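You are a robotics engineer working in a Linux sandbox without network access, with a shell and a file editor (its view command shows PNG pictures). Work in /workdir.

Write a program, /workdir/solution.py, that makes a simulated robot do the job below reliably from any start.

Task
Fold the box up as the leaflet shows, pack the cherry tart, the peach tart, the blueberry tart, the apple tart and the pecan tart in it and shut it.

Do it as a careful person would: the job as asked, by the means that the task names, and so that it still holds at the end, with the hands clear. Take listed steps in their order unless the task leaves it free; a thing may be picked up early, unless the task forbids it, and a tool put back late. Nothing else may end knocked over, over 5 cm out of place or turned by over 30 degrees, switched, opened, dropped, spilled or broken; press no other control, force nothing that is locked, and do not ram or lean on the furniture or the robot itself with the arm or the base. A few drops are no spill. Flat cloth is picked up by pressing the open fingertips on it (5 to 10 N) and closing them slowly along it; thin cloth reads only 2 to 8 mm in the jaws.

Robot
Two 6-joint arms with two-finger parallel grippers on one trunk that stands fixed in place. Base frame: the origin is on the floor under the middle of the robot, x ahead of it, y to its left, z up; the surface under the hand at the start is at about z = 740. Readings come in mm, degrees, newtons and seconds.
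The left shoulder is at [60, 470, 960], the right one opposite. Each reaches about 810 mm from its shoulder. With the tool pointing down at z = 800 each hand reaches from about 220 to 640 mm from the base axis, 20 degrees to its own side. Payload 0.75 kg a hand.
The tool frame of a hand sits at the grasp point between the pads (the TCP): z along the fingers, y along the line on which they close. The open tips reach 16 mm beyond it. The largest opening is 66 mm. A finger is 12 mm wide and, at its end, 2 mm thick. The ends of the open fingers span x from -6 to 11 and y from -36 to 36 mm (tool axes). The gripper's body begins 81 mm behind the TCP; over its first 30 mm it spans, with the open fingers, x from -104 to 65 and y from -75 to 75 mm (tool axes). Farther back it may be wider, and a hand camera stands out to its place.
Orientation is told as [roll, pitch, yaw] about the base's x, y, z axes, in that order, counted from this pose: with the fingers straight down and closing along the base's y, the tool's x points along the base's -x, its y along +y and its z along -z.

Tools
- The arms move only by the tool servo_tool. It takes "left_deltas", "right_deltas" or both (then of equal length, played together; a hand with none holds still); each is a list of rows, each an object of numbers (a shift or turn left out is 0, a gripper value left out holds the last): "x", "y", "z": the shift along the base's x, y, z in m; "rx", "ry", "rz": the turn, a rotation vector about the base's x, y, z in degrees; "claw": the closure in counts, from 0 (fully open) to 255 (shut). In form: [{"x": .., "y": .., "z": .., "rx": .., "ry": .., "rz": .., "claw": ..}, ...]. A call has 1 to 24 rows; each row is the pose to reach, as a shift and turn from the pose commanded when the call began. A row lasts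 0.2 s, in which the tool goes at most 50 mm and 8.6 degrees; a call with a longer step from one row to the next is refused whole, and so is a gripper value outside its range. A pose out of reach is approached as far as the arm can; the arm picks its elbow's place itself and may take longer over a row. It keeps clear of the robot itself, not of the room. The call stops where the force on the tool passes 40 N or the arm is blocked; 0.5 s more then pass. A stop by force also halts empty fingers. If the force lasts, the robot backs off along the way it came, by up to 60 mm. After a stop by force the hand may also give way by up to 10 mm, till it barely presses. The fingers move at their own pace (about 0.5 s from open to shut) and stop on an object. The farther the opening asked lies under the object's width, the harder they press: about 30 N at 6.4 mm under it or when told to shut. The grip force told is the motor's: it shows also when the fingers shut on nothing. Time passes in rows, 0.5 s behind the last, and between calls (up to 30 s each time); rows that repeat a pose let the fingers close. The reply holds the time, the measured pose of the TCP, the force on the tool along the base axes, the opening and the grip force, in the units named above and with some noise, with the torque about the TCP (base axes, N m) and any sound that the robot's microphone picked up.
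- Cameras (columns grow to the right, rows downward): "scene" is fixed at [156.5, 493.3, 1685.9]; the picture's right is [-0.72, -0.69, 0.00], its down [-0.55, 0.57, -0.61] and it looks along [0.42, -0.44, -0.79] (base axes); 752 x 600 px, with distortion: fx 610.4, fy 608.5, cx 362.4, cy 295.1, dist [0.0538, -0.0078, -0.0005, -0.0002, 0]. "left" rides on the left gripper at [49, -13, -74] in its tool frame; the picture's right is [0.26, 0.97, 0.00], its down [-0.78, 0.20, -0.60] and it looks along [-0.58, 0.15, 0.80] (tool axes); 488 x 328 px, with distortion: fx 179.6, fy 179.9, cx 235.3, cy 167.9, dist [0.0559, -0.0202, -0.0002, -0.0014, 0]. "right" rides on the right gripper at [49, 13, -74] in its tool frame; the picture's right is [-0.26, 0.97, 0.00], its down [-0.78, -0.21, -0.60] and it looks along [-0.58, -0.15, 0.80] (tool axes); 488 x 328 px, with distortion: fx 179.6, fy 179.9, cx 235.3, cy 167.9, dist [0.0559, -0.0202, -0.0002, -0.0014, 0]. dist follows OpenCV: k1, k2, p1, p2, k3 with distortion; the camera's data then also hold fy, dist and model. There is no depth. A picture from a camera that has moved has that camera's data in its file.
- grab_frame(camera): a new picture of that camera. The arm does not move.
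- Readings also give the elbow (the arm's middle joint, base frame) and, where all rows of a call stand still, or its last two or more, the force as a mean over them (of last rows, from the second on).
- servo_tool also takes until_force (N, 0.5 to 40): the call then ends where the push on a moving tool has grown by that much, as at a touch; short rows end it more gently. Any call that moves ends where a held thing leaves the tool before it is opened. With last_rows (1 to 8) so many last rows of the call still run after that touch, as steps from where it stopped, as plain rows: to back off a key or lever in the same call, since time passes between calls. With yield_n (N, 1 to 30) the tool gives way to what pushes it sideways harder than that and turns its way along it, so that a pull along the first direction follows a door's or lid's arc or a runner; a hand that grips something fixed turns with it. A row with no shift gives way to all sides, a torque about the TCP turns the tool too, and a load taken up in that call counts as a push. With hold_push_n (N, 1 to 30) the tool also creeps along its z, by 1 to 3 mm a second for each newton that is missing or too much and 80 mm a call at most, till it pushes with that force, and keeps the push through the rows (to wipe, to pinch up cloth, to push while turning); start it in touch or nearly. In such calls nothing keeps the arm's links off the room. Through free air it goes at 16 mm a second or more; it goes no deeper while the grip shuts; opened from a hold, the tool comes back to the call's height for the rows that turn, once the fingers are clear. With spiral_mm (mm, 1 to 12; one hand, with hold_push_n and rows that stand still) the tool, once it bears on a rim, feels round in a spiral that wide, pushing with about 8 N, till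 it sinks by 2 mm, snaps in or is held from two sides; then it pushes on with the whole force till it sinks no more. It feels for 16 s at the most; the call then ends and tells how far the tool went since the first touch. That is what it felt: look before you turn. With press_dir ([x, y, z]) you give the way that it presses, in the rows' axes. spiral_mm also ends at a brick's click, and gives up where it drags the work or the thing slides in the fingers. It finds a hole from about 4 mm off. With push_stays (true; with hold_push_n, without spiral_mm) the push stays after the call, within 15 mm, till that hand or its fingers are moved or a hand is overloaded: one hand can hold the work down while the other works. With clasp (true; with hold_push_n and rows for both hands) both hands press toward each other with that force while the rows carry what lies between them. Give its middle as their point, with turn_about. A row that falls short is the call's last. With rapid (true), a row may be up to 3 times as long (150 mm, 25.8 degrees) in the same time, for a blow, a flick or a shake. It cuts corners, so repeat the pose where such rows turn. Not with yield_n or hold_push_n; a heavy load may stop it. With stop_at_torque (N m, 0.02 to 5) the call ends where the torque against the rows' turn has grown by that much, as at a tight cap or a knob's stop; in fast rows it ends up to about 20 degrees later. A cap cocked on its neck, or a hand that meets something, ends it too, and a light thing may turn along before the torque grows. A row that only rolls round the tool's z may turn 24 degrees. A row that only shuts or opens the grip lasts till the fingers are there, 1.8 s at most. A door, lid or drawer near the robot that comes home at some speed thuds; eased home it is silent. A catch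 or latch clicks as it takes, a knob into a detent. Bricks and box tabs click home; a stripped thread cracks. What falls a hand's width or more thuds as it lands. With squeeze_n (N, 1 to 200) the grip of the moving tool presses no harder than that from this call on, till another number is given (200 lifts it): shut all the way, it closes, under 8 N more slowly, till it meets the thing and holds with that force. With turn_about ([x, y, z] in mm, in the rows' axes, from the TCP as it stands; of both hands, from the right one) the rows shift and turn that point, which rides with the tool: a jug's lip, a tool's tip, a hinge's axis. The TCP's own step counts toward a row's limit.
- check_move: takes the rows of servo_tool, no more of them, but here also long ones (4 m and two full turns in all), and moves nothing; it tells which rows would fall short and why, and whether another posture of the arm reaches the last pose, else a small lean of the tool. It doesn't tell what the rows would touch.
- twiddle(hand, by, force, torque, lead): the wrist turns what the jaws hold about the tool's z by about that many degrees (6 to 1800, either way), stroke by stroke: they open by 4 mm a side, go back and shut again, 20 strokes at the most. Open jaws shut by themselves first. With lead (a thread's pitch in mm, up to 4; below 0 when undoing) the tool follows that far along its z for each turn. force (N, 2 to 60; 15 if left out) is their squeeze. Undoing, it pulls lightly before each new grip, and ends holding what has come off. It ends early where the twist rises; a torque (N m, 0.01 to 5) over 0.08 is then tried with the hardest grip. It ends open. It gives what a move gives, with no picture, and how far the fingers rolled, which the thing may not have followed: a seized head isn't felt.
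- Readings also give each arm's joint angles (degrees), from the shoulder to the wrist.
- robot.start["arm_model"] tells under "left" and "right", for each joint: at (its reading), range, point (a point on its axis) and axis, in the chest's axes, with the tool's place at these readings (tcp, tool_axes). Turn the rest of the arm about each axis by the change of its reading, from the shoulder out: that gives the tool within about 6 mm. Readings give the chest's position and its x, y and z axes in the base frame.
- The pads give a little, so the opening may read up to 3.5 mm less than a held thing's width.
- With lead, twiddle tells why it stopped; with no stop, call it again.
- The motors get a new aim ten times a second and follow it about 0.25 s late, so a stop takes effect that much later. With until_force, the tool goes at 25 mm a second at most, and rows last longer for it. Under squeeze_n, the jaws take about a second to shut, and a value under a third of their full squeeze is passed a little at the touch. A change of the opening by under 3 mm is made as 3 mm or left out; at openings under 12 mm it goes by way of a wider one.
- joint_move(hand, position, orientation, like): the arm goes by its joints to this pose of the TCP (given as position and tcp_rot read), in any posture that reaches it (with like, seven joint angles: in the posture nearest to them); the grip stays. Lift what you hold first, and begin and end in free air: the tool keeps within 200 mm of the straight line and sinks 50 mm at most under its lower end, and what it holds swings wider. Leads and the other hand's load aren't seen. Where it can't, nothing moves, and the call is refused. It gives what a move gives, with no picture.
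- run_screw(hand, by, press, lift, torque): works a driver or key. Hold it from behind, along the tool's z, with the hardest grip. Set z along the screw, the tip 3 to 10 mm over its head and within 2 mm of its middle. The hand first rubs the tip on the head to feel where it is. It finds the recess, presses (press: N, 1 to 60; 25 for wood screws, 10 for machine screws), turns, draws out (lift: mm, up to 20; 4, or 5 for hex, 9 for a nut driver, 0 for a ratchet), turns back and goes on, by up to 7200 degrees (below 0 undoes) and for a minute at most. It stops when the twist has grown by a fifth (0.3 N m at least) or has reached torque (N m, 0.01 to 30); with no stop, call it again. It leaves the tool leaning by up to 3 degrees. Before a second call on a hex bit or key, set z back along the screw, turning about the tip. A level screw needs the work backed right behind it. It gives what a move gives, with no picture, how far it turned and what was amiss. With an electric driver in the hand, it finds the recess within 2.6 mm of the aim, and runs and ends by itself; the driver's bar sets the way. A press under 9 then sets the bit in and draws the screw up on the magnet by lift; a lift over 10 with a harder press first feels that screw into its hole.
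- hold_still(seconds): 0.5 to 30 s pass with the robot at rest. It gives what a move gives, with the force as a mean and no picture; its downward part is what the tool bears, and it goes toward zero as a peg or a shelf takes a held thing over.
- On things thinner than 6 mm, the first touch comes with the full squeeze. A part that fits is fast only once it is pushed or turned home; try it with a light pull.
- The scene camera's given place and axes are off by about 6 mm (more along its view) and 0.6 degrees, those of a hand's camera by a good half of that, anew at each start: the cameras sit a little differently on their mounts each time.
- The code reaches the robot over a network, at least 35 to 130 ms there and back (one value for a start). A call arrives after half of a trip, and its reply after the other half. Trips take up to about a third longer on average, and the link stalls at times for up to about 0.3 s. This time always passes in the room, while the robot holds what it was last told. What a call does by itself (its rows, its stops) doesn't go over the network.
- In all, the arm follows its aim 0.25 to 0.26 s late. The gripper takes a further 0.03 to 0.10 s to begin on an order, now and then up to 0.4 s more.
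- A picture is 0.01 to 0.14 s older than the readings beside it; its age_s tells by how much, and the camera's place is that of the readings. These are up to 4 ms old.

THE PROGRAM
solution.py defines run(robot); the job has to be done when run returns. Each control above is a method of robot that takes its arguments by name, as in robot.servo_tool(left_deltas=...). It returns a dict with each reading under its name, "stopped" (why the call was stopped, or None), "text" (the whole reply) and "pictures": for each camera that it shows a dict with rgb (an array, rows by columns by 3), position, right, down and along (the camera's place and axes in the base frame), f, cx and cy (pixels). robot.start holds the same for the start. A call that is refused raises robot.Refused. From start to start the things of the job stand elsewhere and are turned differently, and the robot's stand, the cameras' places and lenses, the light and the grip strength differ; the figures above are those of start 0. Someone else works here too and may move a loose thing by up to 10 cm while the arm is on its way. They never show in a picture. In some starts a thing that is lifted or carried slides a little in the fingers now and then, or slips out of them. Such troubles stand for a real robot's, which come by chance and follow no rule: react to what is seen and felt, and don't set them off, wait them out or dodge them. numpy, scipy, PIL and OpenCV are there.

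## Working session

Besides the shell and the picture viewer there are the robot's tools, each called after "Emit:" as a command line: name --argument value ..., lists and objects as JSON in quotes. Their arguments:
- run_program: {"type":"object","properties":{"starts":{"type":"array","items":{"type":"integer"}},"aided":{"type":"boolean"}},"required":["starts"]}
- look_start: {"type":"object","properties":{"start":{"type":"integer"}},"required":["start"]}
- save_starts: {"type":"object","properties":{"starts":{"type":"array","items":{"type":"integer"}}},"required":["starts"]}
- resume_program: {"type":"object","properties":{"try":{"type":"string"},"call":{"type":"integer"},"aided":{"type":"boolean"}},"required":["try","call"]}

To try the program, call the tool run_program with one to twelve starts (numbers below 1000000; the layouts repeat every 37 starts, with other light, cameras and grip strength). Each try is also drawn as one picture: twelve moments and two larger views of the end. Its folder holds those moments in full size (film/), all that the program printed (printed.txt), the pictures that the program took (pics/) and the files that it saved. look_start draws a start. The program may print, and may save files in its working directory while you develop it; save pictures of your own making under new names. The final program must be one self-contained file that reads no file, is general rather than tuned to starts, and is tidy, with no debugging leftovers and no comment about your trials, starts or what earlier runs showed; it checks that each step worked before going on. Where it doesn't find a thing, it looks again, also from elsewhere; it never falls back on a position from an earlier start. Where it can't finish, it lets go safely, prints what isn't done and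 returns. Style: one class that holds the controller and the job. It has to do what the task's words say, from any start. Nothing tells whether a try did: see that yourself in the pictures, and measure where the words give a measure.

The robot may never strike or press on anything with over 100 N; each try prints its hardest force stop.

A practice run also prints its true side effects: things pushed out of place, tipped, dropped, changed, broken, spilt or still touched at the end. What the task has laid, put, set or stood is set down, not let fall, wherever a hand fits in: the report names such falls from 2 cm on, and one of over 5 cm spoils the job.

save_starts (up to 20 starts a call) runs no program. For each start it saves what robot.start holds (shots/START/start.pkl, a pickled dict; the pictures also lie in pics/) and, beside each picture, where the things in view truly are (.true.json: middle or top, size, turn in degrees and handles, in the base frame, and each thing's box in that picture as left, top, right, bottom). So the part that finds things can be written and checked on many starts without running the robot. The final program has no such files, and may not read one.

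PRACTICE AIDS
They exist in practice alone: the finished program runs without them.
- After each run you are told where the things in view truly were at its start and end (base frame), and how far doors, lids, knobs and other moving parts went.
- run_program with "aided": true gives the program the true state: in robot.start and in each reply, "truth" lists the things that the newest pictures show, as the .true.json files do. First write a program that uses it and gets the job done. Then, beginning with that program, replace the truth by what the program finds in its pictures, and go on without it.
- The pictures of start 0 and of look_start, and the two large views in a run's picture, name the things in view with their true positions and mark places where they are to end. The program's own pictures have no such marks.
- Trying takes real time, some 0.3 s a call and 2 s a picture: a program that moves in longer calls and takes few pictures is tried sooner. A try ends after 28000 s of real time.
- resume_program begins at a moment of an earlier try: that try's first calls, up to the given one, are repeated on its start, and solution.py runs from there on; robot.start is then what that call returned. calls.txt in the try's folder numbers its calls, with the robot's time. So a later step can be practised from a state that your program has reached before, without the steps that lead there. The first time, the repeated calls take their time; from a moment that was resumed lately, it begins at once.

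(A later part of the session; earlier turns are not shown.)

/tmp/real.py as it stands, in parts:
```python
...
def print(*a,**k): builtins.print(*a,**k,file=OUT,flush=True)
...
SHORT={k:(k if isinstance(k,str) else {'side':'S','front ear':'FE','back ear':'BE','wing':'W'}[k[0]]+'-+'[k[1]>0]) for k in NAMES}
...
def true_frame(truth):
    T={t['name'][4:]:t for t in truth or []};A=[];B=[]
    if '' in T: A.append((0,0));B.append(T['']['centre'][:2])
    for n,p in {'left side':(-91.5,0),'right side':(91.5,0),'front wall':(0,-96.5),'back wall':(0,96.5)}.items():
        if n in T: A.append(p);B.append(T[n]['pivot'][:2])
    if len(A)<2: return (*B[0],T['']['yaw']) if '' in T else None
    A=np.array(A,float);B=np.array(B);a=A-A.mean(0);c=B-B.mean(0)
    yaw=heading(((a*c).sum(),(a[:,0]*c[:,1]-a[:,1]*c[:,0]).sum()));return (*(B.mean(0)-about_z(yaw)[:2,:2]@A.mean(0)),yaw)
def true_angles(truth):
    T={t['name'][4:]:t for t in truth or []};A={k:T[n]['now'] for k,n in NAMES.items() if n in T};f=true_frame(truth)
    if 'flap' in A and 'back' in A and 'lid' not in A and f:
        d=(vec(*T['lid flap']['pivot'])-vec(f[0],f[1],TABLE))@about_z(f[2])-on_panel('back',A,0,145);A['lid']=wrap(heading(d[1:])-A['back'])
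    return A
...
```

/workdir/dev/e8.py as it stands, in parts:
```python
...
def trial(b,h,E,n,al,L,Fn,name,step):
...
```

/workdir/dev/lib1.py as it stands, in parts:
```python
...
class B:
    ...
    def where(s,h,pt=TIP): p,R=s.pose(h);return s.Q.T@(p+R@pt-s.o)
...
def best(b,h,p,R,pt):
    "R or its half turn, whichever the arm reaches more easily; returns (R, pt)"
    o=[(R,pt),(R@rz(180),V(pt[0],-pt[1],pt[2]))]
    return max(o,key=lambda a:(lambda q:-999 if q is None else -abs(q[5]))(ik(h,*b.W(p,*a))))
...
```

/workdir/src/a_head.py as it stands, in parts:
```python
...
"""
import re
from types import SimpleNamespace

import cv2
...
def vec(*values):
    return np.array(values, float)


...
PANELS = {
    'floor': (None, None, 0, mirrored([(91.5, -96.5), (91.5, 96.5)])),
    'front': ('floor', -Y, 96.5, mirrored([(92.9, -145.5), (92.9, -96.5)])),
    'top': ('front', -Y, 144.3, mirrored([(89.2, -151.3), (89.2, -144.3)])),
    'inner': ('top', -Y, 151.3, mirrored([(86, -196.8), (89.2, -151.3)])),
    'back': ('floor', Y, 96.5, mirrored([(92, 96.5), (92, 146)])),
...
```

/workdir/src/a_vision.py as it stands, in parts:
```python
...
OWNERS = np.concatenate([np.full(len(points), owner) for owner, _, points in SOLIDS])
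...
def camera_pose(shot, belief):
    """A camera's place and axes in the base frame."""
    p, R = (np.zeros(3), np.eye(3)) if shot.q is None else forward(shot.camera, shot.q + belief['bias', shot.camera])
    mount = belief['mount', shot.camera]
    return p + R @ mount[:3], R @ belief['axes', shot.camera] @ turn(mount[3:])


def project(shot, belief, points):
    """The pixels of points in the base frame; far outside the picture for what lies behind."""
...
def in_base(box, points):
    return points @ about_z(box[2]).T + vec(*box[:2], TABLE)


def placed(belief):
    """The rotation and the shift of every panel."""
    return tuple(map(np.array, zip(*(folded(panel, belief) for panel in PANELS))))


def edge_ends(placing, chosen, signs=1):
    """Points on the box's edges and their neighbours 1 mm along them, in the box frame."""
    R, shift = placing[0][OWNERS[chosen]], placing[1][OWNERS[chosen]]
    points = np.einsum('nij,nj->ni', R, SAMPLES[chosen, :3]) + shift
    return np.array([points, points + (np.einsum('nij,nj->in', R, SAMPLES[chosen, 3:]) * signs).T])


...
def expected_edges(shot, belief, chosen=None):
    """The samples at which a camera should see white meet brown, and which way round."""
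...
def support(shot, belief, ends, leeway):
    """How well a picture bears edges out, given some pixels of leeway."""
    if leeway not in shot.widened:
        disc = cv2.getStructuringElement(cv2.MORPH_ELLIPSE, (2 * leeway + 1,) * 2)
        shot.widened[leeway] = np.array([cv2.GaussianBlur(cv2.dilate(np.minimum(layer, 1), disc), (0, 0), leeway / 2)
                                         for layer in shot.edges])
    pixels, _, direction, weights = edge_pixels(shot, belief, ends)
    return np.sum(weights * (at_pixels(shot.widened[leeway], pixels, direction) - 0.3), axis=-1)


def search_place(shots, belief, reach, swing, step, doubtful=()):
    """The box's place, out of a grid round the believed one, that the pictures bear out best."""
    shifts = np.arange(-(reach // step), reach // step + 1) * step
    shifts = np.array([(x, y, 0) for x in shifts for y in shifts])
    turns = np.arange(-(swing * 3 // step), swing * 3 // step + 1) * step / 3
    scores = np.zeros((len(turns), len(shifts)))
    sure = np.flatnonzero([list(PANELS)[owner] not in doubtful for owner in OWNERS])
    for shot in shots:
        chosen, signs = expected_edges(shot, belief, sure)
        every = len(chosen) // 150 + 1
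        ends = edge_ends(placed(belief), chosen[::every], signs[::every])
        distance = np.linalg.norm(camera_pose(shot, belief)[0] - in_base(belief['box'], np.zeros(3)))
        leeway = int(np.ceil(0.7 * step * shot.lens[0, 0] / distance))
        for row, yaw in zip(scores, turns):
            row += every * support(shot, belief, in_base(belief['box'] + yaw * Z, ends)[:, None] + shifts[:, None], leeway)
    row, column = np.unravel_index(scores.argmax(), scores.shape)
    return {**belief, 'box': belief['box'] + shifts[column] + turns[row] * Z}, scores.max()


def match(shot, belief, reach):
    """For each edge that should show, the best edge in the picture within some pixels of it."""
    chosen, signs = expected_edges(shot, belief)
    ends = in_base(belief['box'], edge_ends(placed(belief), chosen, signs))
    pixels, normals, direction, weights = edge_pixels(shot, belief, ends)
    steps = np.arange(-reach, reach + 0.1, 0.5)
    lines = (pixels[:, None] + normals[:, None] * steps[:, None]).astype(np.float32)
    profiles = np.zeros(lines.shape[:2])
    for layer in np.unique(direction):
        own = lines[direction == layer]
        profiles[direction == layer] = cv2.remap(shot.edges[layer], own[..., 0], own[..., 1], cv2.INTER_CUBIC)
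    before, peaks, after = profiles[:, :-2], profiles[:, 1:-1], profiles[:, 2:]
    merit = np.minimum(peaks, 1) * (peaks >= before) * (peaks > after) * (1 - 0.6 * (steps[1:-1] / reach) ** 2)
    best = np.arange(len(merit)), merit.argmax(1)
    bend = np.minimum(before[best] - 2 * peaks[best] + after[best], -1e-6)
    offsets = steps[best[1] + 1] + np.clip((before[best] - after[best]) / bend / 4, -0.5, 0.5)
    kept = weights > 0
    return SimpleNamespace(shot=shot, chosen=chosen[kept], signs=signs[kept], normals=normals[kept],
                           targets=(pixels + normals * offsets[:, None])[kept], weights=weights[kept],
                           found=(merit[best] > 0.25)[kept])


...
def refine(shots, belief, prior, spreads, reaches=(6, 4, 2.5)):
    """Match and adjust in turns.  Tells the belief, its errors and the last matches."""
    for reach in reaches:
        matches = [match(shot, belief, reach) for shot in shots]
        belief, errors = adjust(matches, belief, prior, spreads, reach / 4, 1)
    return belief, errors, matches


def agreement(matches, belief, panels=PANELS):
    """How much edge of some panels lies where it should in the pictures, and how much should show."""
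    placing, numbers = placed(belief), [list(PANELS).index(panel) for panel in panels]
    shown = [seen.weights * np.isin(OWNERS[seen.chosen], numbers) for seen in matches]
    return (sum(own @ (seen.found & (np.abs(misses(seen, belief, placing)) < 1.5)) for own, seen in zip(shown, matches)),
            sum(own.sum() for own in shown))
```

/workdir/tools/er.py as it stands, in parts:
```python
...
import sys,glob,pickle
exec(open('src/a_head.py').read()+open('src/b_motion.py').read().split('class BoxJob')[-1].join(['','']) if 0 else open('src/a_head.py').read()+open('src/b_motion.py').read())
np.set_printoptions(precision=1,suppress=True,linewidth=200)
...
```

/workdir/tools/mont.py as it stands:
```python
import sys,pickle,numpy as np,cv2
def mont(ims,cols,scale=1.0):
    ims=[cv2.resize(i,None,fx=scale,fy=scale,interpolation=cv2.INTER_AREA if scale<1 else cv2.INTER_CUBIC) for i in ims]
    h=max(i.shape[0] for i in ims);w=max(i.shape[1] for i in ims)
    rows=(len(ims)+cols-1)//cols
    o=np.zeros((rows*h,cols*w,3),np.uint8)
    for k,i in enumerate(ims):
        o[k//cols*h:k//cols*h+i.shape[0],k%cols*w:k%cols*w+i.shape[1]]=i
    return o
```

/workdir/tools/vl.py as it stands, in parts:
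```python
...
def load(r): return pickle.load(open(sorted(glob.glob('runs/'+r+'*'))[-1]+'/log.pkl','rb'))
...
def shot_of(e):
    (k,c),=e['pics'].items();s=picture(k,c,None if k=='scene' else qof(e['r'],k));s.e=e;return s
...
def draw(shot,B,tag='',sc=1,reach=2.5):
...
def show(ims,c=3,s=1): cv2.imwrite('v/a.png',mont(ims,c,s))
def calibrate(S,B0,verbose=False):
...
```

View /workdir/v/a.png

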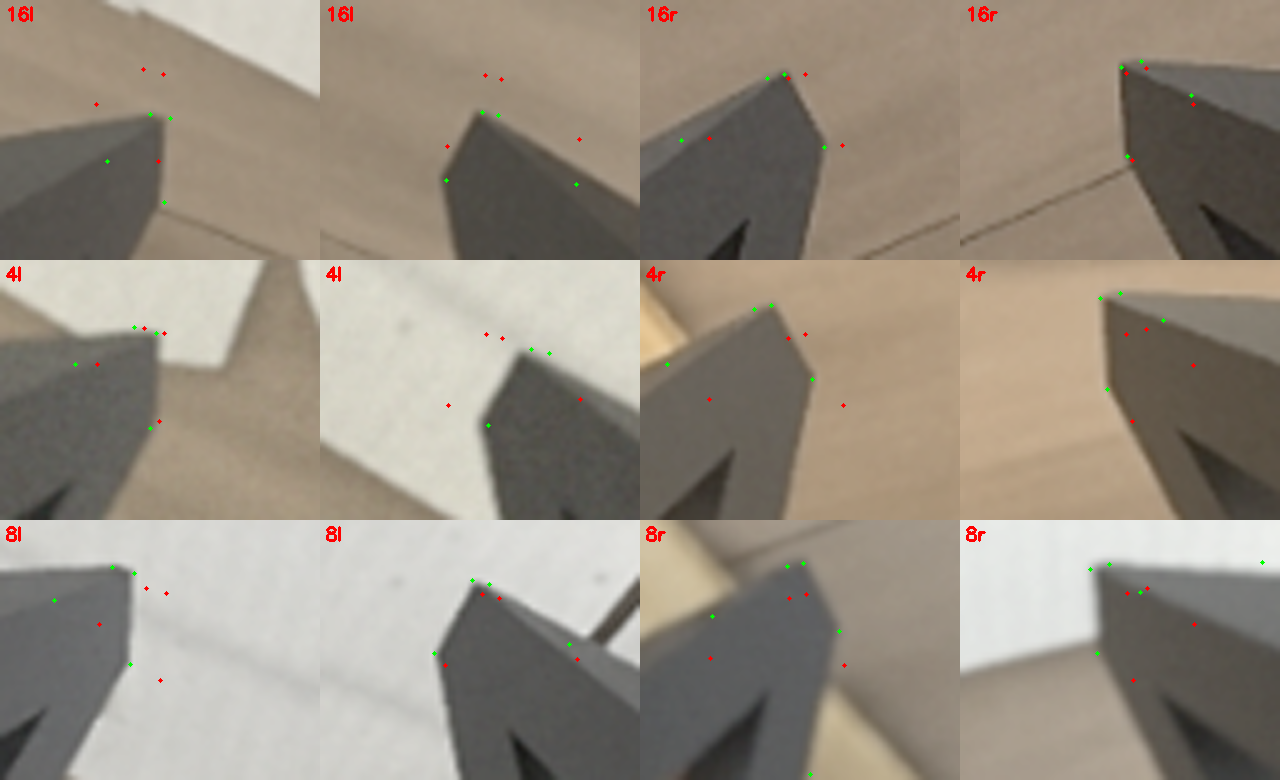

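```bash
cd /workdir
python3 - <<'E'
s=open('src/a_vision.py').read()
s=s.replace("""    sure = np.flatnonzero([list(PANELS)[owner] not in doubtful for owner in OWNERS])
""","""    sure = np.flatnonzero(~carried_by(doubtful))
""")
s=s.replace("""        distance = np.linalg.norm(camera_pose(shot, belief)[0] - in_base(belief['box'], np.zeros(3)))
        leeway = int(np.ceil(0.7 * step * shot.lens[0, 0] / distance))
        for row, yaw in zip(scores, turns):
            row += every * support(shot, belief, in_base(belief['box'] + yaw * Z, ends)[:, None] + shifts[:, None], leeway)
""","""        for row, yaw in zip(scores, turns):
            trials = in_base(belief['box'] + yaw * Z, ends)[:, None] + shifts[:, None]
            row += every * support(shot, belief, trials, 0.7 * step)
""")
s=s.replace('''    """How well a picture bears edges out, given some pixels of leeway."""
''','''    """How well a picture bears edges out, given some mm of leeway."""
    distance = np.linalg.norm(camera_pose(shot, belief)[0] - in_base(belief['box'], np.zeros(3)))
    leeway = int(np.ceil(leeway * shot.lens[0, 0] / max(distance, 180)))
''')
s=s.replace('''def search_place(''','''def carried_by(panels):
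    """Which samples lie on some panels or on those that hang from them."""
    def carried(panel):
        return panel is not None and (panel in panels or carried(PANELS[panel][0]))

    return np.array([carried(panel) for panel in PANELS])[OWNERS]


def search_place(''')
s=s.replace('''def match(shot''','''def search_angles(shots, belief, grid, leeway):
    """The angles of some panels, out of a grid, that the pictures bear out best."""
    samples = np.flatnonzero(carried_by(grid))[::3]

    def score(trial):
        return sum(support(shot, trial, in_base(trial['box'], edge_ends(
            placed(trial), *expected_edges(shot, trial, samples))), leeway) for shot in shots)

    return max(({**belief, **dict(zip(grid, angles))} for angles in product(*grid.values())), key=score)


def match(shot''')
open('src/a_vision.py','w').write(s)
s=open('src/a_head.py').read()
s=s.replace("import re\n","import re\nfrom itertools import product\n")
open('src/a_head.py','w').write(s)
E
cat >> tools/vl.py <<'E'
def truths(L,A=None):
    "true frame and angles at every picture, carried forward"
    A={p:0. for p in PANELS} if A is None else dict(A);out={};f=None
    for i,e in enumerate(L):
        if e['pics']:
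            A.update(true_angles(e['truth']));f=true_frame(e['truth']) or f
            if f: out[i+1]={**A,'box':vec(*f)}
    return out
E
cat > /tmp/t.py <<'E'
exec(open('tools/vl.py').read())
C=pickle.load(open('v/cal16.pkl','rb'));rng=np.random.default_rng(0);ims=[]
for r in sys.argv[1:]:
    L=load(r);T=truths(L,L[0]['angles']);last=None
    for n,t in T.items():
        s=shot_of(L[n-1]);moved=[p for p in PANELS if last and abs(t[p]-last[p])>4];last=t
        t={**t,'box':t['box']+(1.2,1.5,.15)};B={**C,**t};B['box']=B['box']+rng.normal(0,1,3)*(5,5,1.5)
        for p in moved: B[p]+=rng.normal()*4
        t0=time.time();b,_=search_place([s],B,15,5,3,moved)
        sp={'box':vec(10,10,4),**{p:10 if p in moved else 2 if abs(B[p])>3 else .3 for p in PANELS if p!='floor'}}
        if s.q is not None: sp['bias',s.camera]=vec(.05,.08,.1,.1,.15,.2)
        b,er,M=refine([s],b,B,sp,(8,6,4,2.5))
        print(n,s.camera[0],'P' if s.q is not None and np.any(L[n-1]['arms'][s.camera]['force']) else ' ',(b['box']-t['box']).round(1),er['box'].round(1),np.round(agreement(M,b)).astype(int),' '.join(f'{SHORT[p]}{t[p]:.0f}:{b[p]-t[p]:+.0f}({er[p]:.0f})' for p in moved));ims.append(draw(s,b,n))
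show(ims,5,.64)
E
time python3 /tmp/t.py 049
```

```text
1 s   [ 0.2 -0.1  0.1] [0.3 0.5 0.1] [207 226] 
2 l   [-0.1 -0.1  0.1] [1.1 1.  0.2] [208 221] 
3 r   [-0.8 -0.9  0.1] [2.  1.2 0.2] [185 190] 
19 r   [-1.3 -1.  -0. ] [1.9 3.3 0.4] [51 51] 
25 r P [-0.8 -0.6 -0. ] [1.4 2.1 0.4] [59 60] 
40 l   [0.  0.3 0.2] [1.1 0.6 0.2] [123 127] FE-15:-0(1)
54 l   [-0.   0.3 -0. ] [1.2 0.7 0.3] [ 99 103] S-16:+1(1) FE-10:-1(1)
66 l P [ 1.2  0.2 -0.1] [2.  0.9 0.3] [54 56] S-74:+3(3)
69 l P [ 0.1 -0.3 -0.1] [1.  0.5 0.3] [125 134] S-148:+0(0) FE--33:-1(0) BE--32:-1(1)
71 l   [-0.3 -0.4  0.2] [1.5 0.8 0.3] [83 86] S-88:+0(1) FE--4:+1(1) BE--15:+3(4)
77 r P [0.5 0.  0.3] [0.8 0.9 0.3] [128 129] 
93 l   [ 0.5  0.9 -0. ] [1.  0.7 0.2] [218 226] FE+12:+1(1)
107 l   [ 1.   0.9 -0.1] [1.  0.7 0.2] [117 118] S+16:+0(1)
119 l P [0.1 0.9 0. ] [1.8 0.7 0.3] [81 84] S+74:-2(2)
122 l P [-0.4  1.1  0.1] [0.7 0.5 0.3] [126 138] S+152:-2(0) FE+-49:-1(0) BE+-48:+4(1)
124 l   [-0.   1.4  0.2] [1.4 0.7 0.3] [ 97 110] S+90:-2(1) FE+-17:-1(4) BE+-25:-0(2)
130 l   [ 1.  -1.  -0.2] [1.1 0.8 0.4] [40 50] FE-151:+0(10)
132 l   [-2.2  0.6 -0.1] [1.1 0.8 0.3] [100 111] FE-88:+1(1)
138 l   [-1.8  0.8 -0. ] [1.  0.6 0.3] [59 81] S+86:-0(2) FE+148:+10(8)
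140 l   [-1.1 -0.2  0.2] [1.  0.6 0.3] [114 123] FE+86:-1(1)
150 l P [ 1.5  1.3 -0.1] [1.9 0.6 0.4] [92 93] 
156 r   [-2.7 -3.4  1.8] [1.3 1.1 0.6] [14 43] BE-146:-1(10)
158 r   [ 0.6  0.7 -0.1] [1.6 1.4 0.6] [ 79 104] BE-85:-2(1)
164 r   [-1.2  2.4  0.2] [1.4 1.4 0.7] [22 58] BE+152:-6(10)
166 r   [0.4 0.3 0.2] [1.1 0.7 0.3] [ 92 127] BE+89:-2(1)
174 r   [-0.5  0.7  0.3] [1.2 1.7 0.3] [80 93] 
188 r P [-0.8  0.2 -0.3] [2.  1.1 0.8] [85 89] front10:+0(1) S+90:-2(10)
191 l   [ 0.6 -0.1  0.1] [1.6 1.2 0.2] [129 131] front90:+1(1)
197 l P [-0.3 -0.8  0.3] [3.4 1.8 0.3] [34 36] top98:+3(10) inner46:+5(10) S-90:+0(3)
199 l P [ 0.3 -0.7  0.4] [3.  1.8 0.3] [28 31] inner63:-1(10)
201 l P [-0.9 -1.7  0.2] [3.  1.8 0.3] [26 29] 
204 l P [-0.3 -1.3  0.1] [2.8 1.7 0.3] [31 33] 
207 l   [-0.4  0.4  0. ] [2.4 0.9 0.2] [115 115] front51:+4(1) top56:+0(6) inner35:+2(5)
214 l   [ 0.5 -2.5  0.3] [3.4 4.5 0.4] [33 40] front84:-3(6) top22:-1(7) inner109:+1(8) FE+95:+2(10)
216 l   [ 0.1 -0.2  0.2] [3.2 1.9 0.4] [33 39] 
218 l   [ 0.5 -0.1  0.2] [3.2 1.9 0.4] [31 37] 
221 l P [-0.1  0.2  0.3] [3.1 3.6 0.3] [33 38] front74:+0(5) inner94:-1(4) FE+89:-6(10)
224 l   [22.6 -0.  -8.2] [4.4 4.3 1.9] [14 68] front63:+1(4) back6:+2(10)
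232 l   [-0.9  3.   0.2] [0.8 2.8 0.3] [ 90 131] front51:+6(8) top40:-1(8) inner60:-1(8)
246 l P [-7.3 13.6  0.2] [1.9 0.6 0.4] [67 80] front45:+11(4) top49:+2(8) inner75:+5(9) FE-94:+1(10) FE+93:+2(10)
248 r   [1.5 1.5 0.2] [1.6 1.5 0.4] [ 96 246] FE-99:-8(10) FE+97:-2(9)
250 r   [-0.4  0.6  1. ] [1.7 1.6 0.6] [ 63 151] 
real	0m10.981s
user	0m10.929s
sys	0m0.144s
```

```bash
cd /workdir; python3 /tmp/t.py 052 057 | cut -c1-150
```

```text
6 l   [ 1.6 -0.8  0. ] [1.8 1.8 0.5] [34 42] 
14 l   [-0.7  2.9  0.1] [0.8 2.7 0.3] [ 94 107] 
28 l P [ 2.3  2.3 -1. ] [3.5 3.  1.5] [36 44] lid4:-5(10)
30 r   [-15.7  -0.5  -2.3] [1.7 2.1 0.3] [ 86 256] 
32 r   [-11.8  -4.9  -3.2] [2.1 2.  0.5] [ 44 124] 
36 r   [ 0.9 -0.2  0.1] [1.1 1.3 0.4] [ 95 107] back87:+3(1) BE-89:-1(10)
41 r   [ 0.8 -2.6 -1.3] [3.9 3.3 2.1] [13 29] back58:+4(5) lid3:-0(8) W+129:-5(3)
42 s   [-0.7 -1.   0.2] [0.6 0.5 0.2] [179 205] 
46 r   [ 1.4 -0.1  0.1] [1.8 0.7 0.3] [ 88 191] back35:+1(2) lid-2:-1(2) BE-85:+0(4)
47 s   [ 0.  -1.1  0.4] [0.7 0.5 0.2] [175 238] 
51 r   [-0.4  2.7  0. ] [2.4 3.8 0.9] [15 69] W+74:+5(10)
52 s   [-0.1 -1.4  0.5] [0.7 0.5 0.2] [163 180] 
55 r   [-1.5  0.2  0.2] [1.8 2.1 0.4] [ 61 136] W+150:+5(10)
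56 s   [-0.3 -1.5  0.1] [0.6 0.5 0.2] [185 205] 
59 r   [-0.3 -3.7  0.1] [2.8 4.4 1.7] [20 55] 
60 s   [ 0.6 -1.5  0.2] [0.7 0.5 0.2] [194 212] 
67 l P [-1.   1.3  0.9] [2.8 2.5 0.6] [49 49] 
72 r   [-0.8  2.7 -0.7] [1.8 2.5 0.5] [ 85 104] 
73 s   [-0.1 -1.2  0.1] [0.5 0.5 0.1] [195 231] 
79 r   [-2.2 -3.6  1.9] [2.8 2.6 1.2] [ 20 138] flap-9:+3(10) W-127:+4(10)
80 s   [ 0.9 -1.   0.7] [0.5 0.5 0.2] [140 231] 
84 r   [ 4.2 -1.2  0.5] [1.8 1.2 0.3] [118 249] flap-1:+1(4)
85 s   [ 0.  -1.4  0. ] [0.5 0.5 0.1] [159 265] 
88 r   [ 0.5 -0.3 -0.4] [1.6 1.2 0.4] [ 56 128] W-73:+5(3)
89 s   [ 0.2 -1.7  0.2] [0.5 0.5 0.2] [173 207] 
94 r   [0.7 0.4 0.2] [2.2 2.5 0.8] [ 37 112] W-152:-3(5)
95 s   [ 0.2 -1.5  0.2] [0.5 0.5 0.2] [211 258] 
98 r   [ 7.2  2.5 -1.3] [2.5 5.  0.4] [23 32] 
99 s   [ 0.3 -1.1  0.5] [0.5 0.5 0.2] [202 262] 
104 r   [-4.5  9.3 -0.5] [7.2 5.9 1.3] [41 51] 
105 s   [ 0.6 -1.1  0.5] [0.5 0.5 0.2] [200 260] 
110 r   [ 2.1 -5.7 -0. ] [10.   8.1  4. ] [ 1 20] flap97:-4(6) W-90:+1(10) W+86:+3(10)
111 s   [-0.1 -1.4  0.2] [0.6 0.5 0.2] [108 126] 
115 r   [-0.7 -0.7  0.2] [2.1 1.5 0.3] [87 95] back30:-0(1) flap54:-0(2)
116 s   [-0.1 -1.3  0.2] [0.6 0.5 0.2] [131 143] 
12 l   [10.  -0.5 -0.2] [3.8 1.3 0.6] [35 71] 
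14 l   [-3.6 -0.6 -0.2] [5.6 1.1 0.5] [36 84] back90:+2(7) lid59:+5(7)
18 l   [ 0.7 -0.3  0.1] [3.  1.9 0.3] [66 66] lid68:+1(2)
21 r   [-1.2  0.3  0.3] [1.8 1.2 0.7] [44 56] 
24 l P [-0.9  0.3 -0.4] [4.4 2.  0.7] [62 62] flap118:-0(2)
26 l P [ 1.4 -0.9  0. ] [2.  0.6 0.3] [66 84] lid83:-3(3)
28 l   [ 0.9 -0.5  0.1] [1.7 1.2 0.3] [66 67] flap90:-3(10)
32 l P [-0.2 -0.4  0.2] [2.5 1.8 0.3] [39 42] lid94:+1(10) flap86:-0(10)
36 l   [-0.4 -1.3  0.2] [2.4 1.8 0.3] [38 43] 
41 l   [ 0.6 -2.   0.2] [1.8 0.8 0.4] [120 121] 
42 s   [-0.3 -0.3  0.2] [0.5 1.6 0.4] [113 114] 
44 l   [-0.1 -1.6  0.1] [1.9 0.8 0.4] [113 115] 
45 s   [-0.3 -0.2  0.2] [0.5 1.6 0.4] [114 115] 
```

View /workdir/v/a.png

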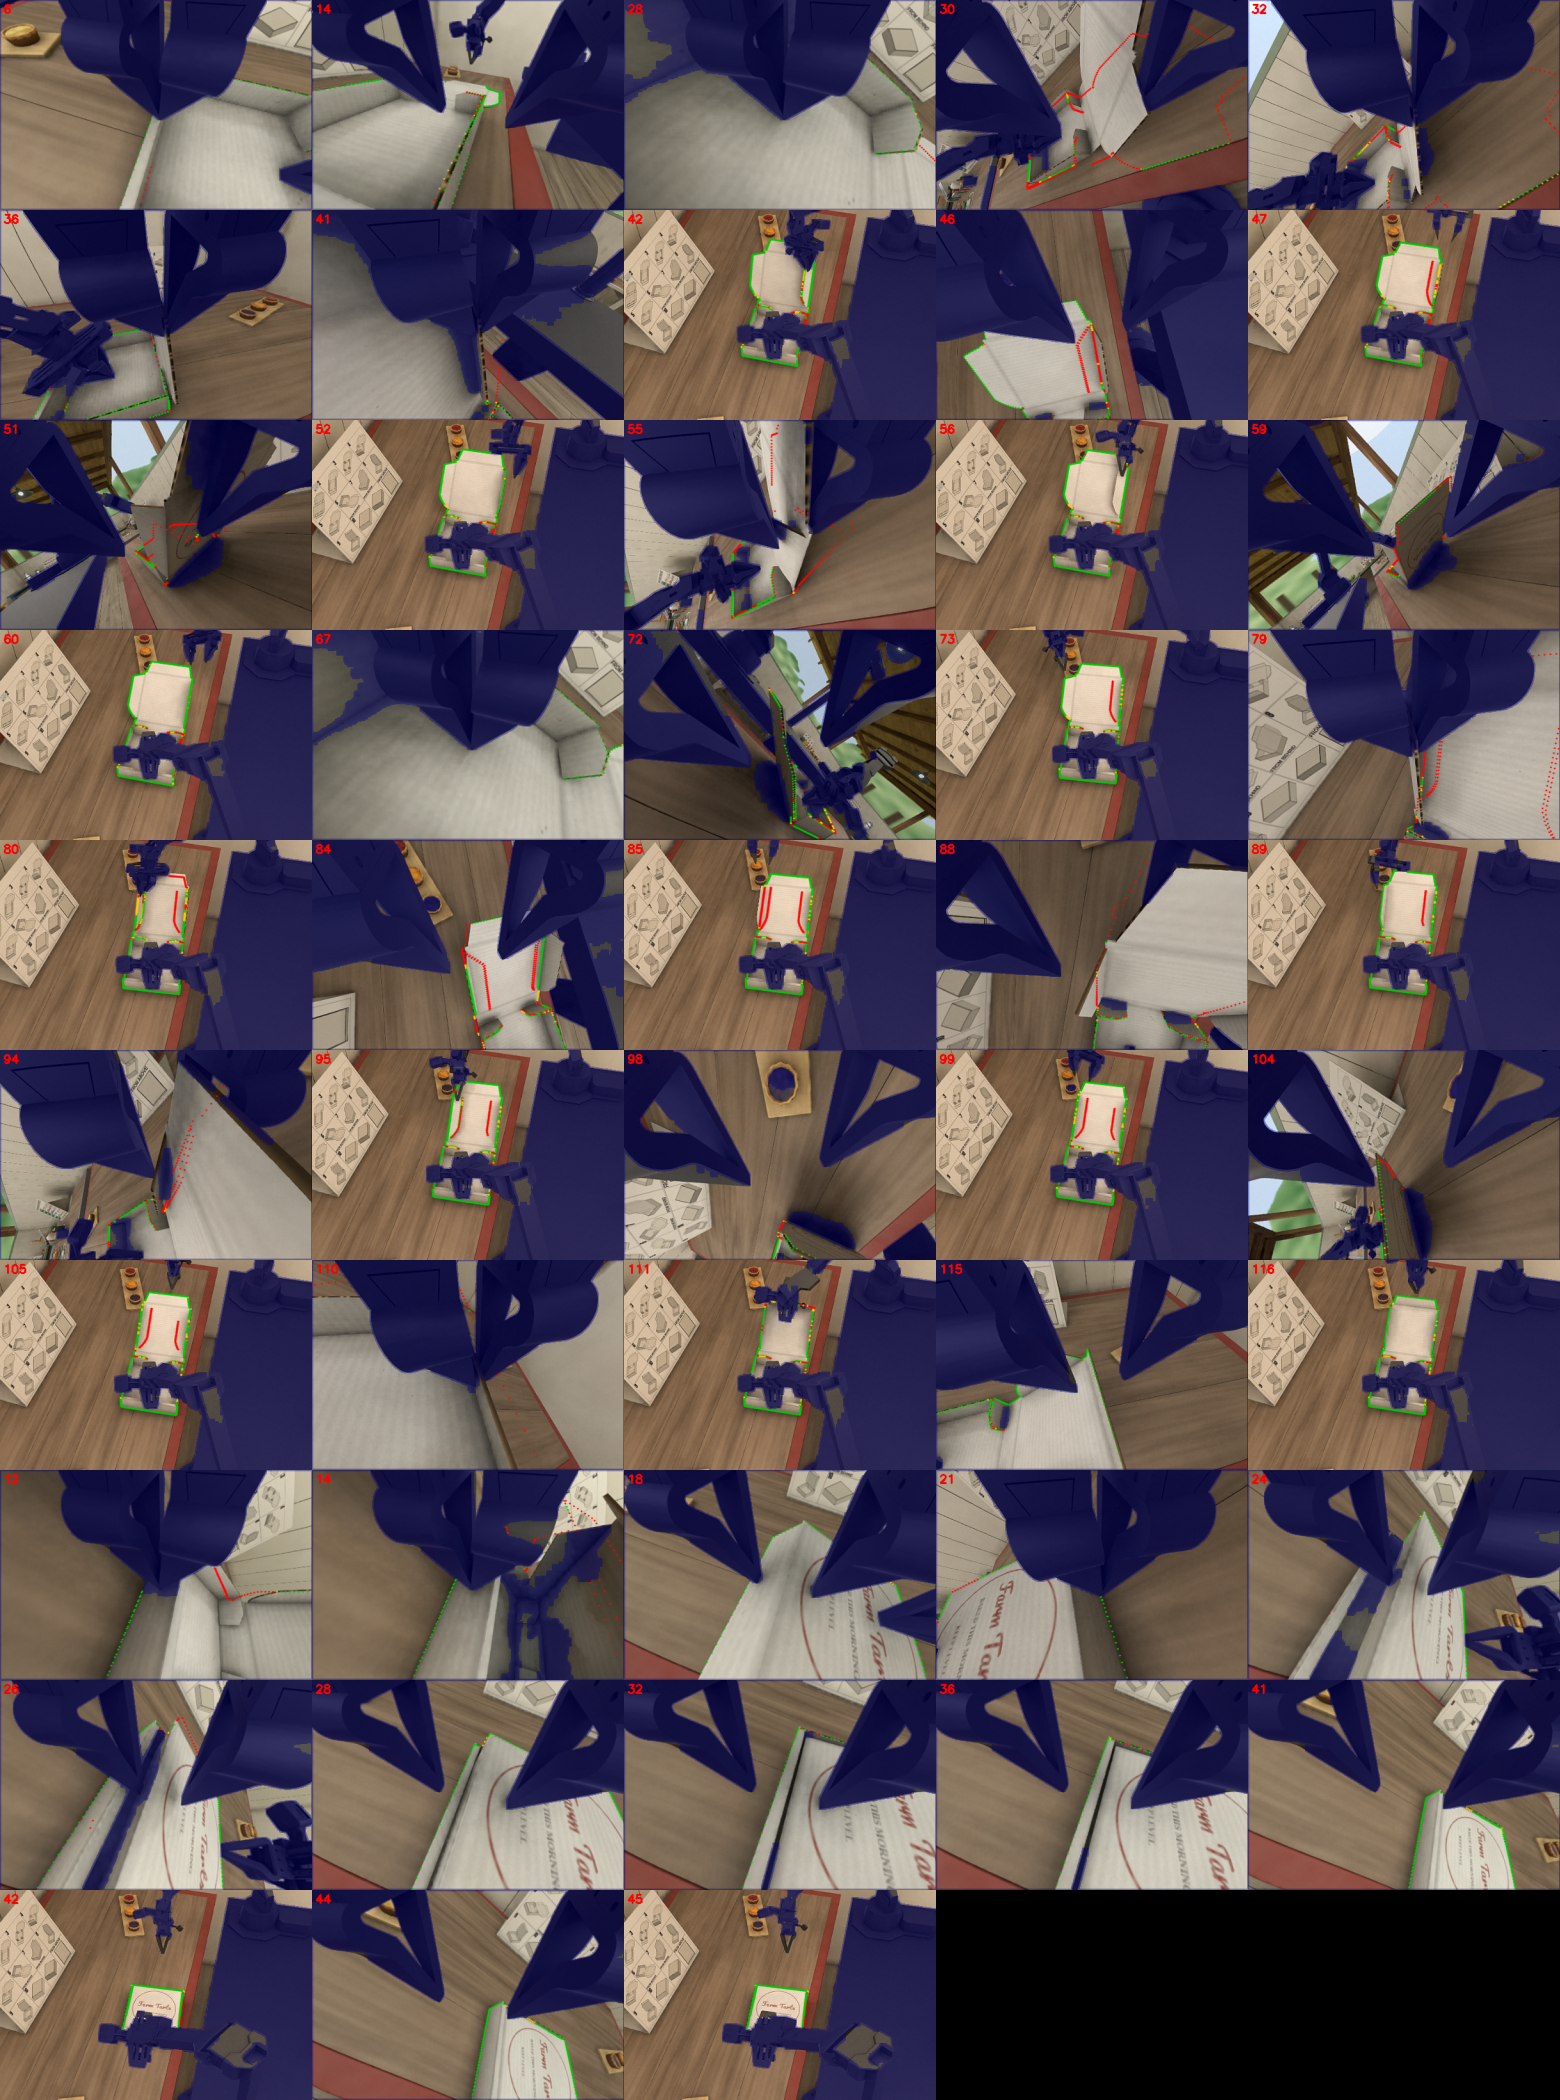

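```bash
cd /workdir; cat > /tmp/t.py <<'E'
exec(open('tools/vl.py').read())
C=pickle.load(open('v/cal16.pkl','rb'));L=load('058');ims=[]
def rectify(s,B,c,half,res):
    g=np.arange(-half,half+.01,res);P=np.stack(np.meshgrid(g,g,[0.],indexing='ij'),-1)[:,:,0]+c
    uv=project(s,B,P).astype(np.float32);return cv2.remap(s.rgb,uv[...,0],uv[...,1],cv2.INTER_CUBIC)
for n,name in ((25,'cherry'),(45,'peach'),(65,'blueberry'),(86,'apple'),(106,'pecan'),(23,'cherry'),(43,'peach'),(63,'blueberry'),(84,'apple'),(104,'pecan'),(18,'cherry'),(18,'peach'),(18,'blueberry'),(11,'apple'),(11,'pecan')):
    s=shot_of(L[n-1]);c=vec(*[t for t in L[n-1]['truth'] if t['name']==name+' tart'][0]['centre'])+9*Z
    im=rectify(s,C,c,40,1/3);ims.append(np.clip(im,0,255).astype(np.uint8)[:,:,::-1].copy())
    for r in (20,26): cv2.circle(ims[-1],(120,120),r*3,(0,255,0),1)
    g=np.arange(-40,40.01,1/3);rr=np.hypot(*np.meshgrid(g,g))
    if n in(25,45,65,86,106): print(name,[tuple(np.median(im[abs(rr-r)<.5],0).astype(int).tolist()) for r in (5,15,19,21,23,25,27,29,33)])
show(ims,5)
E
python3 /tmp/t.py
```

```text
cherry [(97, 35, 35), (96, 35, 34), (113, 43, 42), (124, 86, 49), (114, 85, 51), (124, 94, 59), (133, 101, 64), (144, 113, 72), (151, 121, 79)]
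peach [(192, 122, 41), (168, 100, 35), (152, 90, 40), (152, 96, 44), (133, 90, 48), (122, 93, 58), (134, 104, 66), (141, 113, 74), (148, 119, 79)]
blueberry [(41, 35, 46), (42, 35, 48), (52, 43, 49), (93, 67, 49), (98, 71, 44), (101, 76, 47), (115, 89, 57), (128, 101, 65), (136, 109, 71)]
apple [(182, 155, 75), (171, 145, 70), (160, 135, 67), (144, 111, 59), (153, 116, 65), (165, 128, 76), (143, 115, 74), (142, 117, 79), (162, 137, 92)]
pecan [(67, 52, 43), (90, 61, 44), (79, 55, 39), (115, 85, 51), (155, 118, 67), (170, 132, 78), (148, 121, 79), (152, 128, 87), (170, 144, 98)]
```

View /workdir/v/a.png

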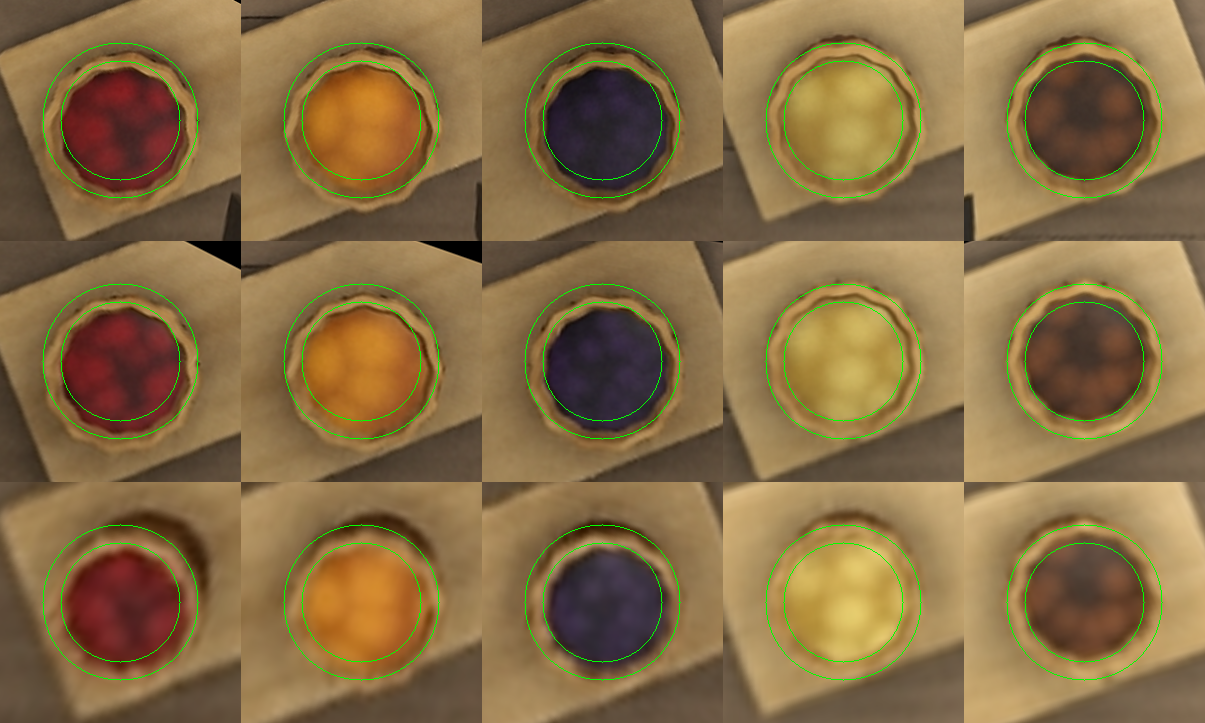

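```bash
cd /workdir; cat > src/a_wtarts.py <<'E'


# ---- Seeing the tarts: a disc of filling in a ring of crust ----

FILLINGS = {'cherry': (112, 38, 38), 'peach': (195, 122, 42), 'blueberry': (50, 42, 56),
            'apple': (178, 152, 72), 'pecan': (85, 58, 43)}
CRUST, GROUND = (160, 120, 68), (140, 115, 80)
RIM = 8.0  # how far a tart's face lies over its middle


def tint(rgb):
    red, green, blue = np.moveaxis(np.log(np.maximum(rgb, 0) + 8), -1, 0)
    return np.float32([3 * (green - red), 1.5 * (blue - green), 0.6 * green])


def tart_likeness(shot, belief, middle, reach, grain):
    """How like each tart the picture is on a level grid round a place.  Also tells the grid."""
    radius = int(29 / grain)
    steps = np.arange(-int(reach / grain) - radius, int(reach / grain) + radius + 1) * grain
    grid = middle + np.stack(np.meshgrid(steps, steps, 0.0, indexing='ij'), -1)[:, :, 0]
    pixels = project(shot, belief, grid + RIM * Z).astype(np.float32)
    layers = tint(cv2.remap(shot.rgb, pixels, None, cv2.INTER_LINEAR))
    r = np.hypot(*np.mgrid[-radius:radius + 1, -radius:radius + 1]) * grain
    weight = np.float32((r < 29) * np.where(r < 16, 0.4, 1))
    weight /= weight.sum()

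    def mean(image, factor=1.0):
        return cv2.filter2D(image, -1, weight * factor)[radius:-radius, radius:-radius]

    variance = sum(mean(layer ** 2) - mean(layer) ** 2 for layer in layers)
    scores = []
    for filling in FILLINGS.values():
        colours = np.array([filling, CRUST, CRUST, GROUND]).T
        model = tint(np.dstack([np.interp(r, (19.5, 22.5, 24.5, 26.5), channel) for channel in colours]))
        model -= np.sum(model * weight, axis=(1, 2), keepdims=True)
        expected = np.sum(model ** 2 * weight)
        scores.append(sum(map(mean, layers, model)) / np.sqrt(expected * (np.maximum(variance, 0) + expected / 10)))
    return np.array(scores), grid[radius:-radius, radius:-radius]


def find_tarts(shots, belief, middle, reach, least=0.7):
    """The tarts that some pictures show near a place, each with its middle."""
    maps, grids = zip(*(tart_likeness(shot, belief, middle, reach, 2.5) for shot in shots))
    scores, found = np.max(maps, axis=0), {}
    while scores.max() > least:
        kind, row, column = np.unravel_index(scores.argmax(), scores.shape)
        found[list(FILLINGS)[kind]] = place = grids[0][row, column]
        scores[kind] = scores[:, np.linalg.norm(grids[0] - place, axis=2) < 40] = 0
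    return found


def measure_tart(shot, belief, name, middle, heights, reach=12):
    """How like a tart a close picture is near a place, and the tart's middle."""
    eye, best = camera_pose(shot, belief)[0], (0, middle)
    for height in heights:
        place = eye + (middle - eye) * (eye[2] - height) / (eye[2] - middle[2])
        scores, grid = tart_likeness(shot, belief, place, reach, 0.8)
        scores = scores[list(FILLINGS).index(name)]
        best = max(best, (scores.max(), grid.reshape(-1, 3)[scores.argmax()]), key=lambda pair: pair[0])
    return best
E
cat > /tmp/t.py <<'E'
exec(open('tools/vl.py').read())
def rep(s,B,T,tag):
    sc,g=tart_likeness(s,B,vec(450,0,758),720,2.5);o='';far=np.ones(sc.shape[1:],bool)
    for i,k in enumerate(FILLINGS):
        if k not in T: continue
        d=np.linalg.norm((g-T[k])[...,:2],axis=2);far&=d>45;v=sc[:,d<25].max(1);uv=project(s,B,T[k])
        if 5<uv[0]<s.rgb.shape[1]-5 and 5<uv[1]<s.rgb.shape[0]-5: o+=f' {k[:4]}{v[i]*100:.0f}'+('' if v.argmax()==i else '<'+list(FILLINGS)[v.argmax()][:4])
    far&=(g[...,0]>180)&(g[...,0]<800)
    print(tag,o,'| false',(sc[:,far].max(1)*100).astype(int))
for n in (16,4,8):
    L=[e for e in load(f'059_start{n}') if e['pics']];B=pickle.load(open(f'v/cal{n}.pkl','rb'));T={t['name'][:-5]:vec(*t['centre']) for e in L for t in e['truth'] if t['name'].endswith('tart')}
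    for i in range(8): rep(shot_of(L[i]),B,T,f'{n} {i} {list(L[i]["pics"])[0][0]}')
L=load('058');C=pickle.load(open('v/cal16.pkl','rb'));T={}
for n,e in enumerate(L):
    if not e['pics'] or n<22: continue
    T={t['name'][:-5]:vec(*t['centre']) for t in e['truth'] if t['name'].endswith('tart')};s=shot_of(e);o=''
    for k,c in T.items():
        if np.linalg.norm(c-camera_pose(s,C)[0])<330:
            sc,p=measure_tart(s,C,k,c,c[2]+np.arange(-14,14.1,2));o+=f' {k[:4]}{sc*100:.0f}{(p-c).round().astype(int)}'
    print(n+1,o,end=' || ')
E
time python3 /tmp/t.py
```

```text
16 0 l  appl63 peca67 | false [42 31 28 20 36]
16 1 r  cher80 peac77 blue71 | false [47 35 25 20 38]
16 2 s  cher81 peac80 blue62<peca appl57 peca61 | false [50 37 26 25 39]
16 3 l  appl73 peca74 | false [39 29 24 19 30]
16 4 r  cher86 peac81 blue81 | false [49 37 23 24 36]
16 5 l  appl20<blue peca62 | false [44 34 25 20 39]
16 6 r  cher25<peac peac3<peca blue21 | false [51 45 28 23 34]
16 7 s  cher81 peac79 blue64 appl56 peca61 | false [53 38 33 25 43]
4 0 l  appl73 peca73 | false [46 35 24 20 32]
4 1 r  cher82 peac76 blue16 | false [39 33 25 16 30]
4 2 s  cher83 peac73 blue79 appl45 peca58 | false [40 40 29 23 31]
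4 3 l  | false [49 37 26 18 36]
4 4 r  blue79 | false [39 33 23 25 30]
4 5 l  appl50 peca60 | false [47 43 25 19 34]
4 6 r  cher87 peac84 blue75 | false [47 40 25 24 34]
4 7 s  cher81 peac41 blue7 appl44 peca56 | false [41 34 25 18 30]
8 0 l  appl56 peca67 | false [29 26 25 22 29]
8 1 r  cher2<peca peac61 blue82 | false [38 29 26 28 30]
8 2 s  cher78 peac80 blue72 appl60 peca65 | false [32 31 24 23 34]
8 3 l  appl60 peca76 | false [16 24 25 21 29]
8 4 r  cher80 peac47 | false [40 32 23 15 30]
8 5 l  appl9<blue peca59 | false [17 27 21 20 26]
8 6 r  cher79 peac84 blue81 | false [52 44 27 25 34]
8 7 s  cher50 peac80 blue72 appl60 peca65 | false [49 38 27 23 38]
23  cher89[ 5  0 -2] peac5[ 10 -16  14] blue0[0 0 0] || 25  cher89[ 5  0 -2] peac14[13 -2 -4] blue0[0 0 0] || 27  cher83[ 6 -1 -2] peac23[15 -3 -8] blue0[-12   3   2] || 30  cher76[ 9 -2 -6] peac12[ 14   0 -10] blue0[0 0 0] || 34  cher61[2 2 0] || 36  cher61[1 2 0] || 39  cher84[2 2 0] || 43  peac85[1 2 6] blue25[  6   6 -12] || 45  peac84[2 1 2] blue28[  7   6 -10] || 47  peac77[2 1 2] blue24[ 10  10 -10] || 50  peac69[ 6  0 -2] blue27[  8   8 -12] || 54  cher22[ -3  -1 -14] peac68[ 0 -8 10] || 56  cher32[  5  33 -14] peac68[ 0 -8 10] || 59  cher45[ 3 -1  4] peac87[ 0 -3 12] || 63  blue89[ 5  2 -2] || 65  blue89[4 2 0] || 67  blue85[4 1 0] || 70  blue75[ 7  0 -4] || 74  cher14[ -7 -19  14] peac83[-8 -6 14] blue67[ 2  6 -4] || 76  cher64[ 4 18 -8] peac50[ 27   5 -14] blue62[ 3  7 -6] || 79  cher81[ 3  5 -4] peac84[-7 -6 14] blue79[ 2  4 -6] || 84  appl76[-1  1  2] peca45[  5  11 -14] || 86  appl74[-3  1  4] peca59[-1  4  0] || 88  appl64[-6  0  6] peca11[-10 -25  14] || 91  appl57[3 1 0] peca52[ 1  5 -2] || 95  cher67[-3 -4 -6] peac37[ -1 -21 -12] blue32[3 3 4] appl60[ 2 -5 -4] || 97  cher14[ -1 -23 -14] peac81[0 5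 4] blue14[21 16 14] appl63[ 1 -3 -2] || 100  cher66[-1 -2 -2] peac87[ 1 -6 -4] blue18[16 23 14] appl75[ 0 -1 -2] || 104  peca82[-2  0  4] || 106  peca81[-2  0  4] || 108  peca65[0 0 2] || 111  peca49[ 4  2 -2] || 115  cher21[-15  20  14] peac31[ -3 -27 -14] blue18[ 6 15 14] appl69[1 1 0] peca56[  2  -9 -10] || 117  cher65[  7 -25 -14] peac43[  9 -40 -14] blue76[  2 -14  -6] appl40[ 28  -7 -14] peca49[ 1 -5 -6] || 120  cher90[ 2 -4 -6] peac70[  5 -20 -14] blue83[  1 -13 -12] appl70[ 2 -1 -2] peca64[ 0 -1 -4] || 125  cher87[  2  -4 -10] appl76[  4  -3 -10] peca62[ 0 -2 -8] || 126  || 127  || 128  cher87[  2  -4 -10] appl76[ 3 -2 -8] peca62[ 1 -1 -6] || 
real	0m47.565s
user	0m47.017s
sys	0m0.412s
```

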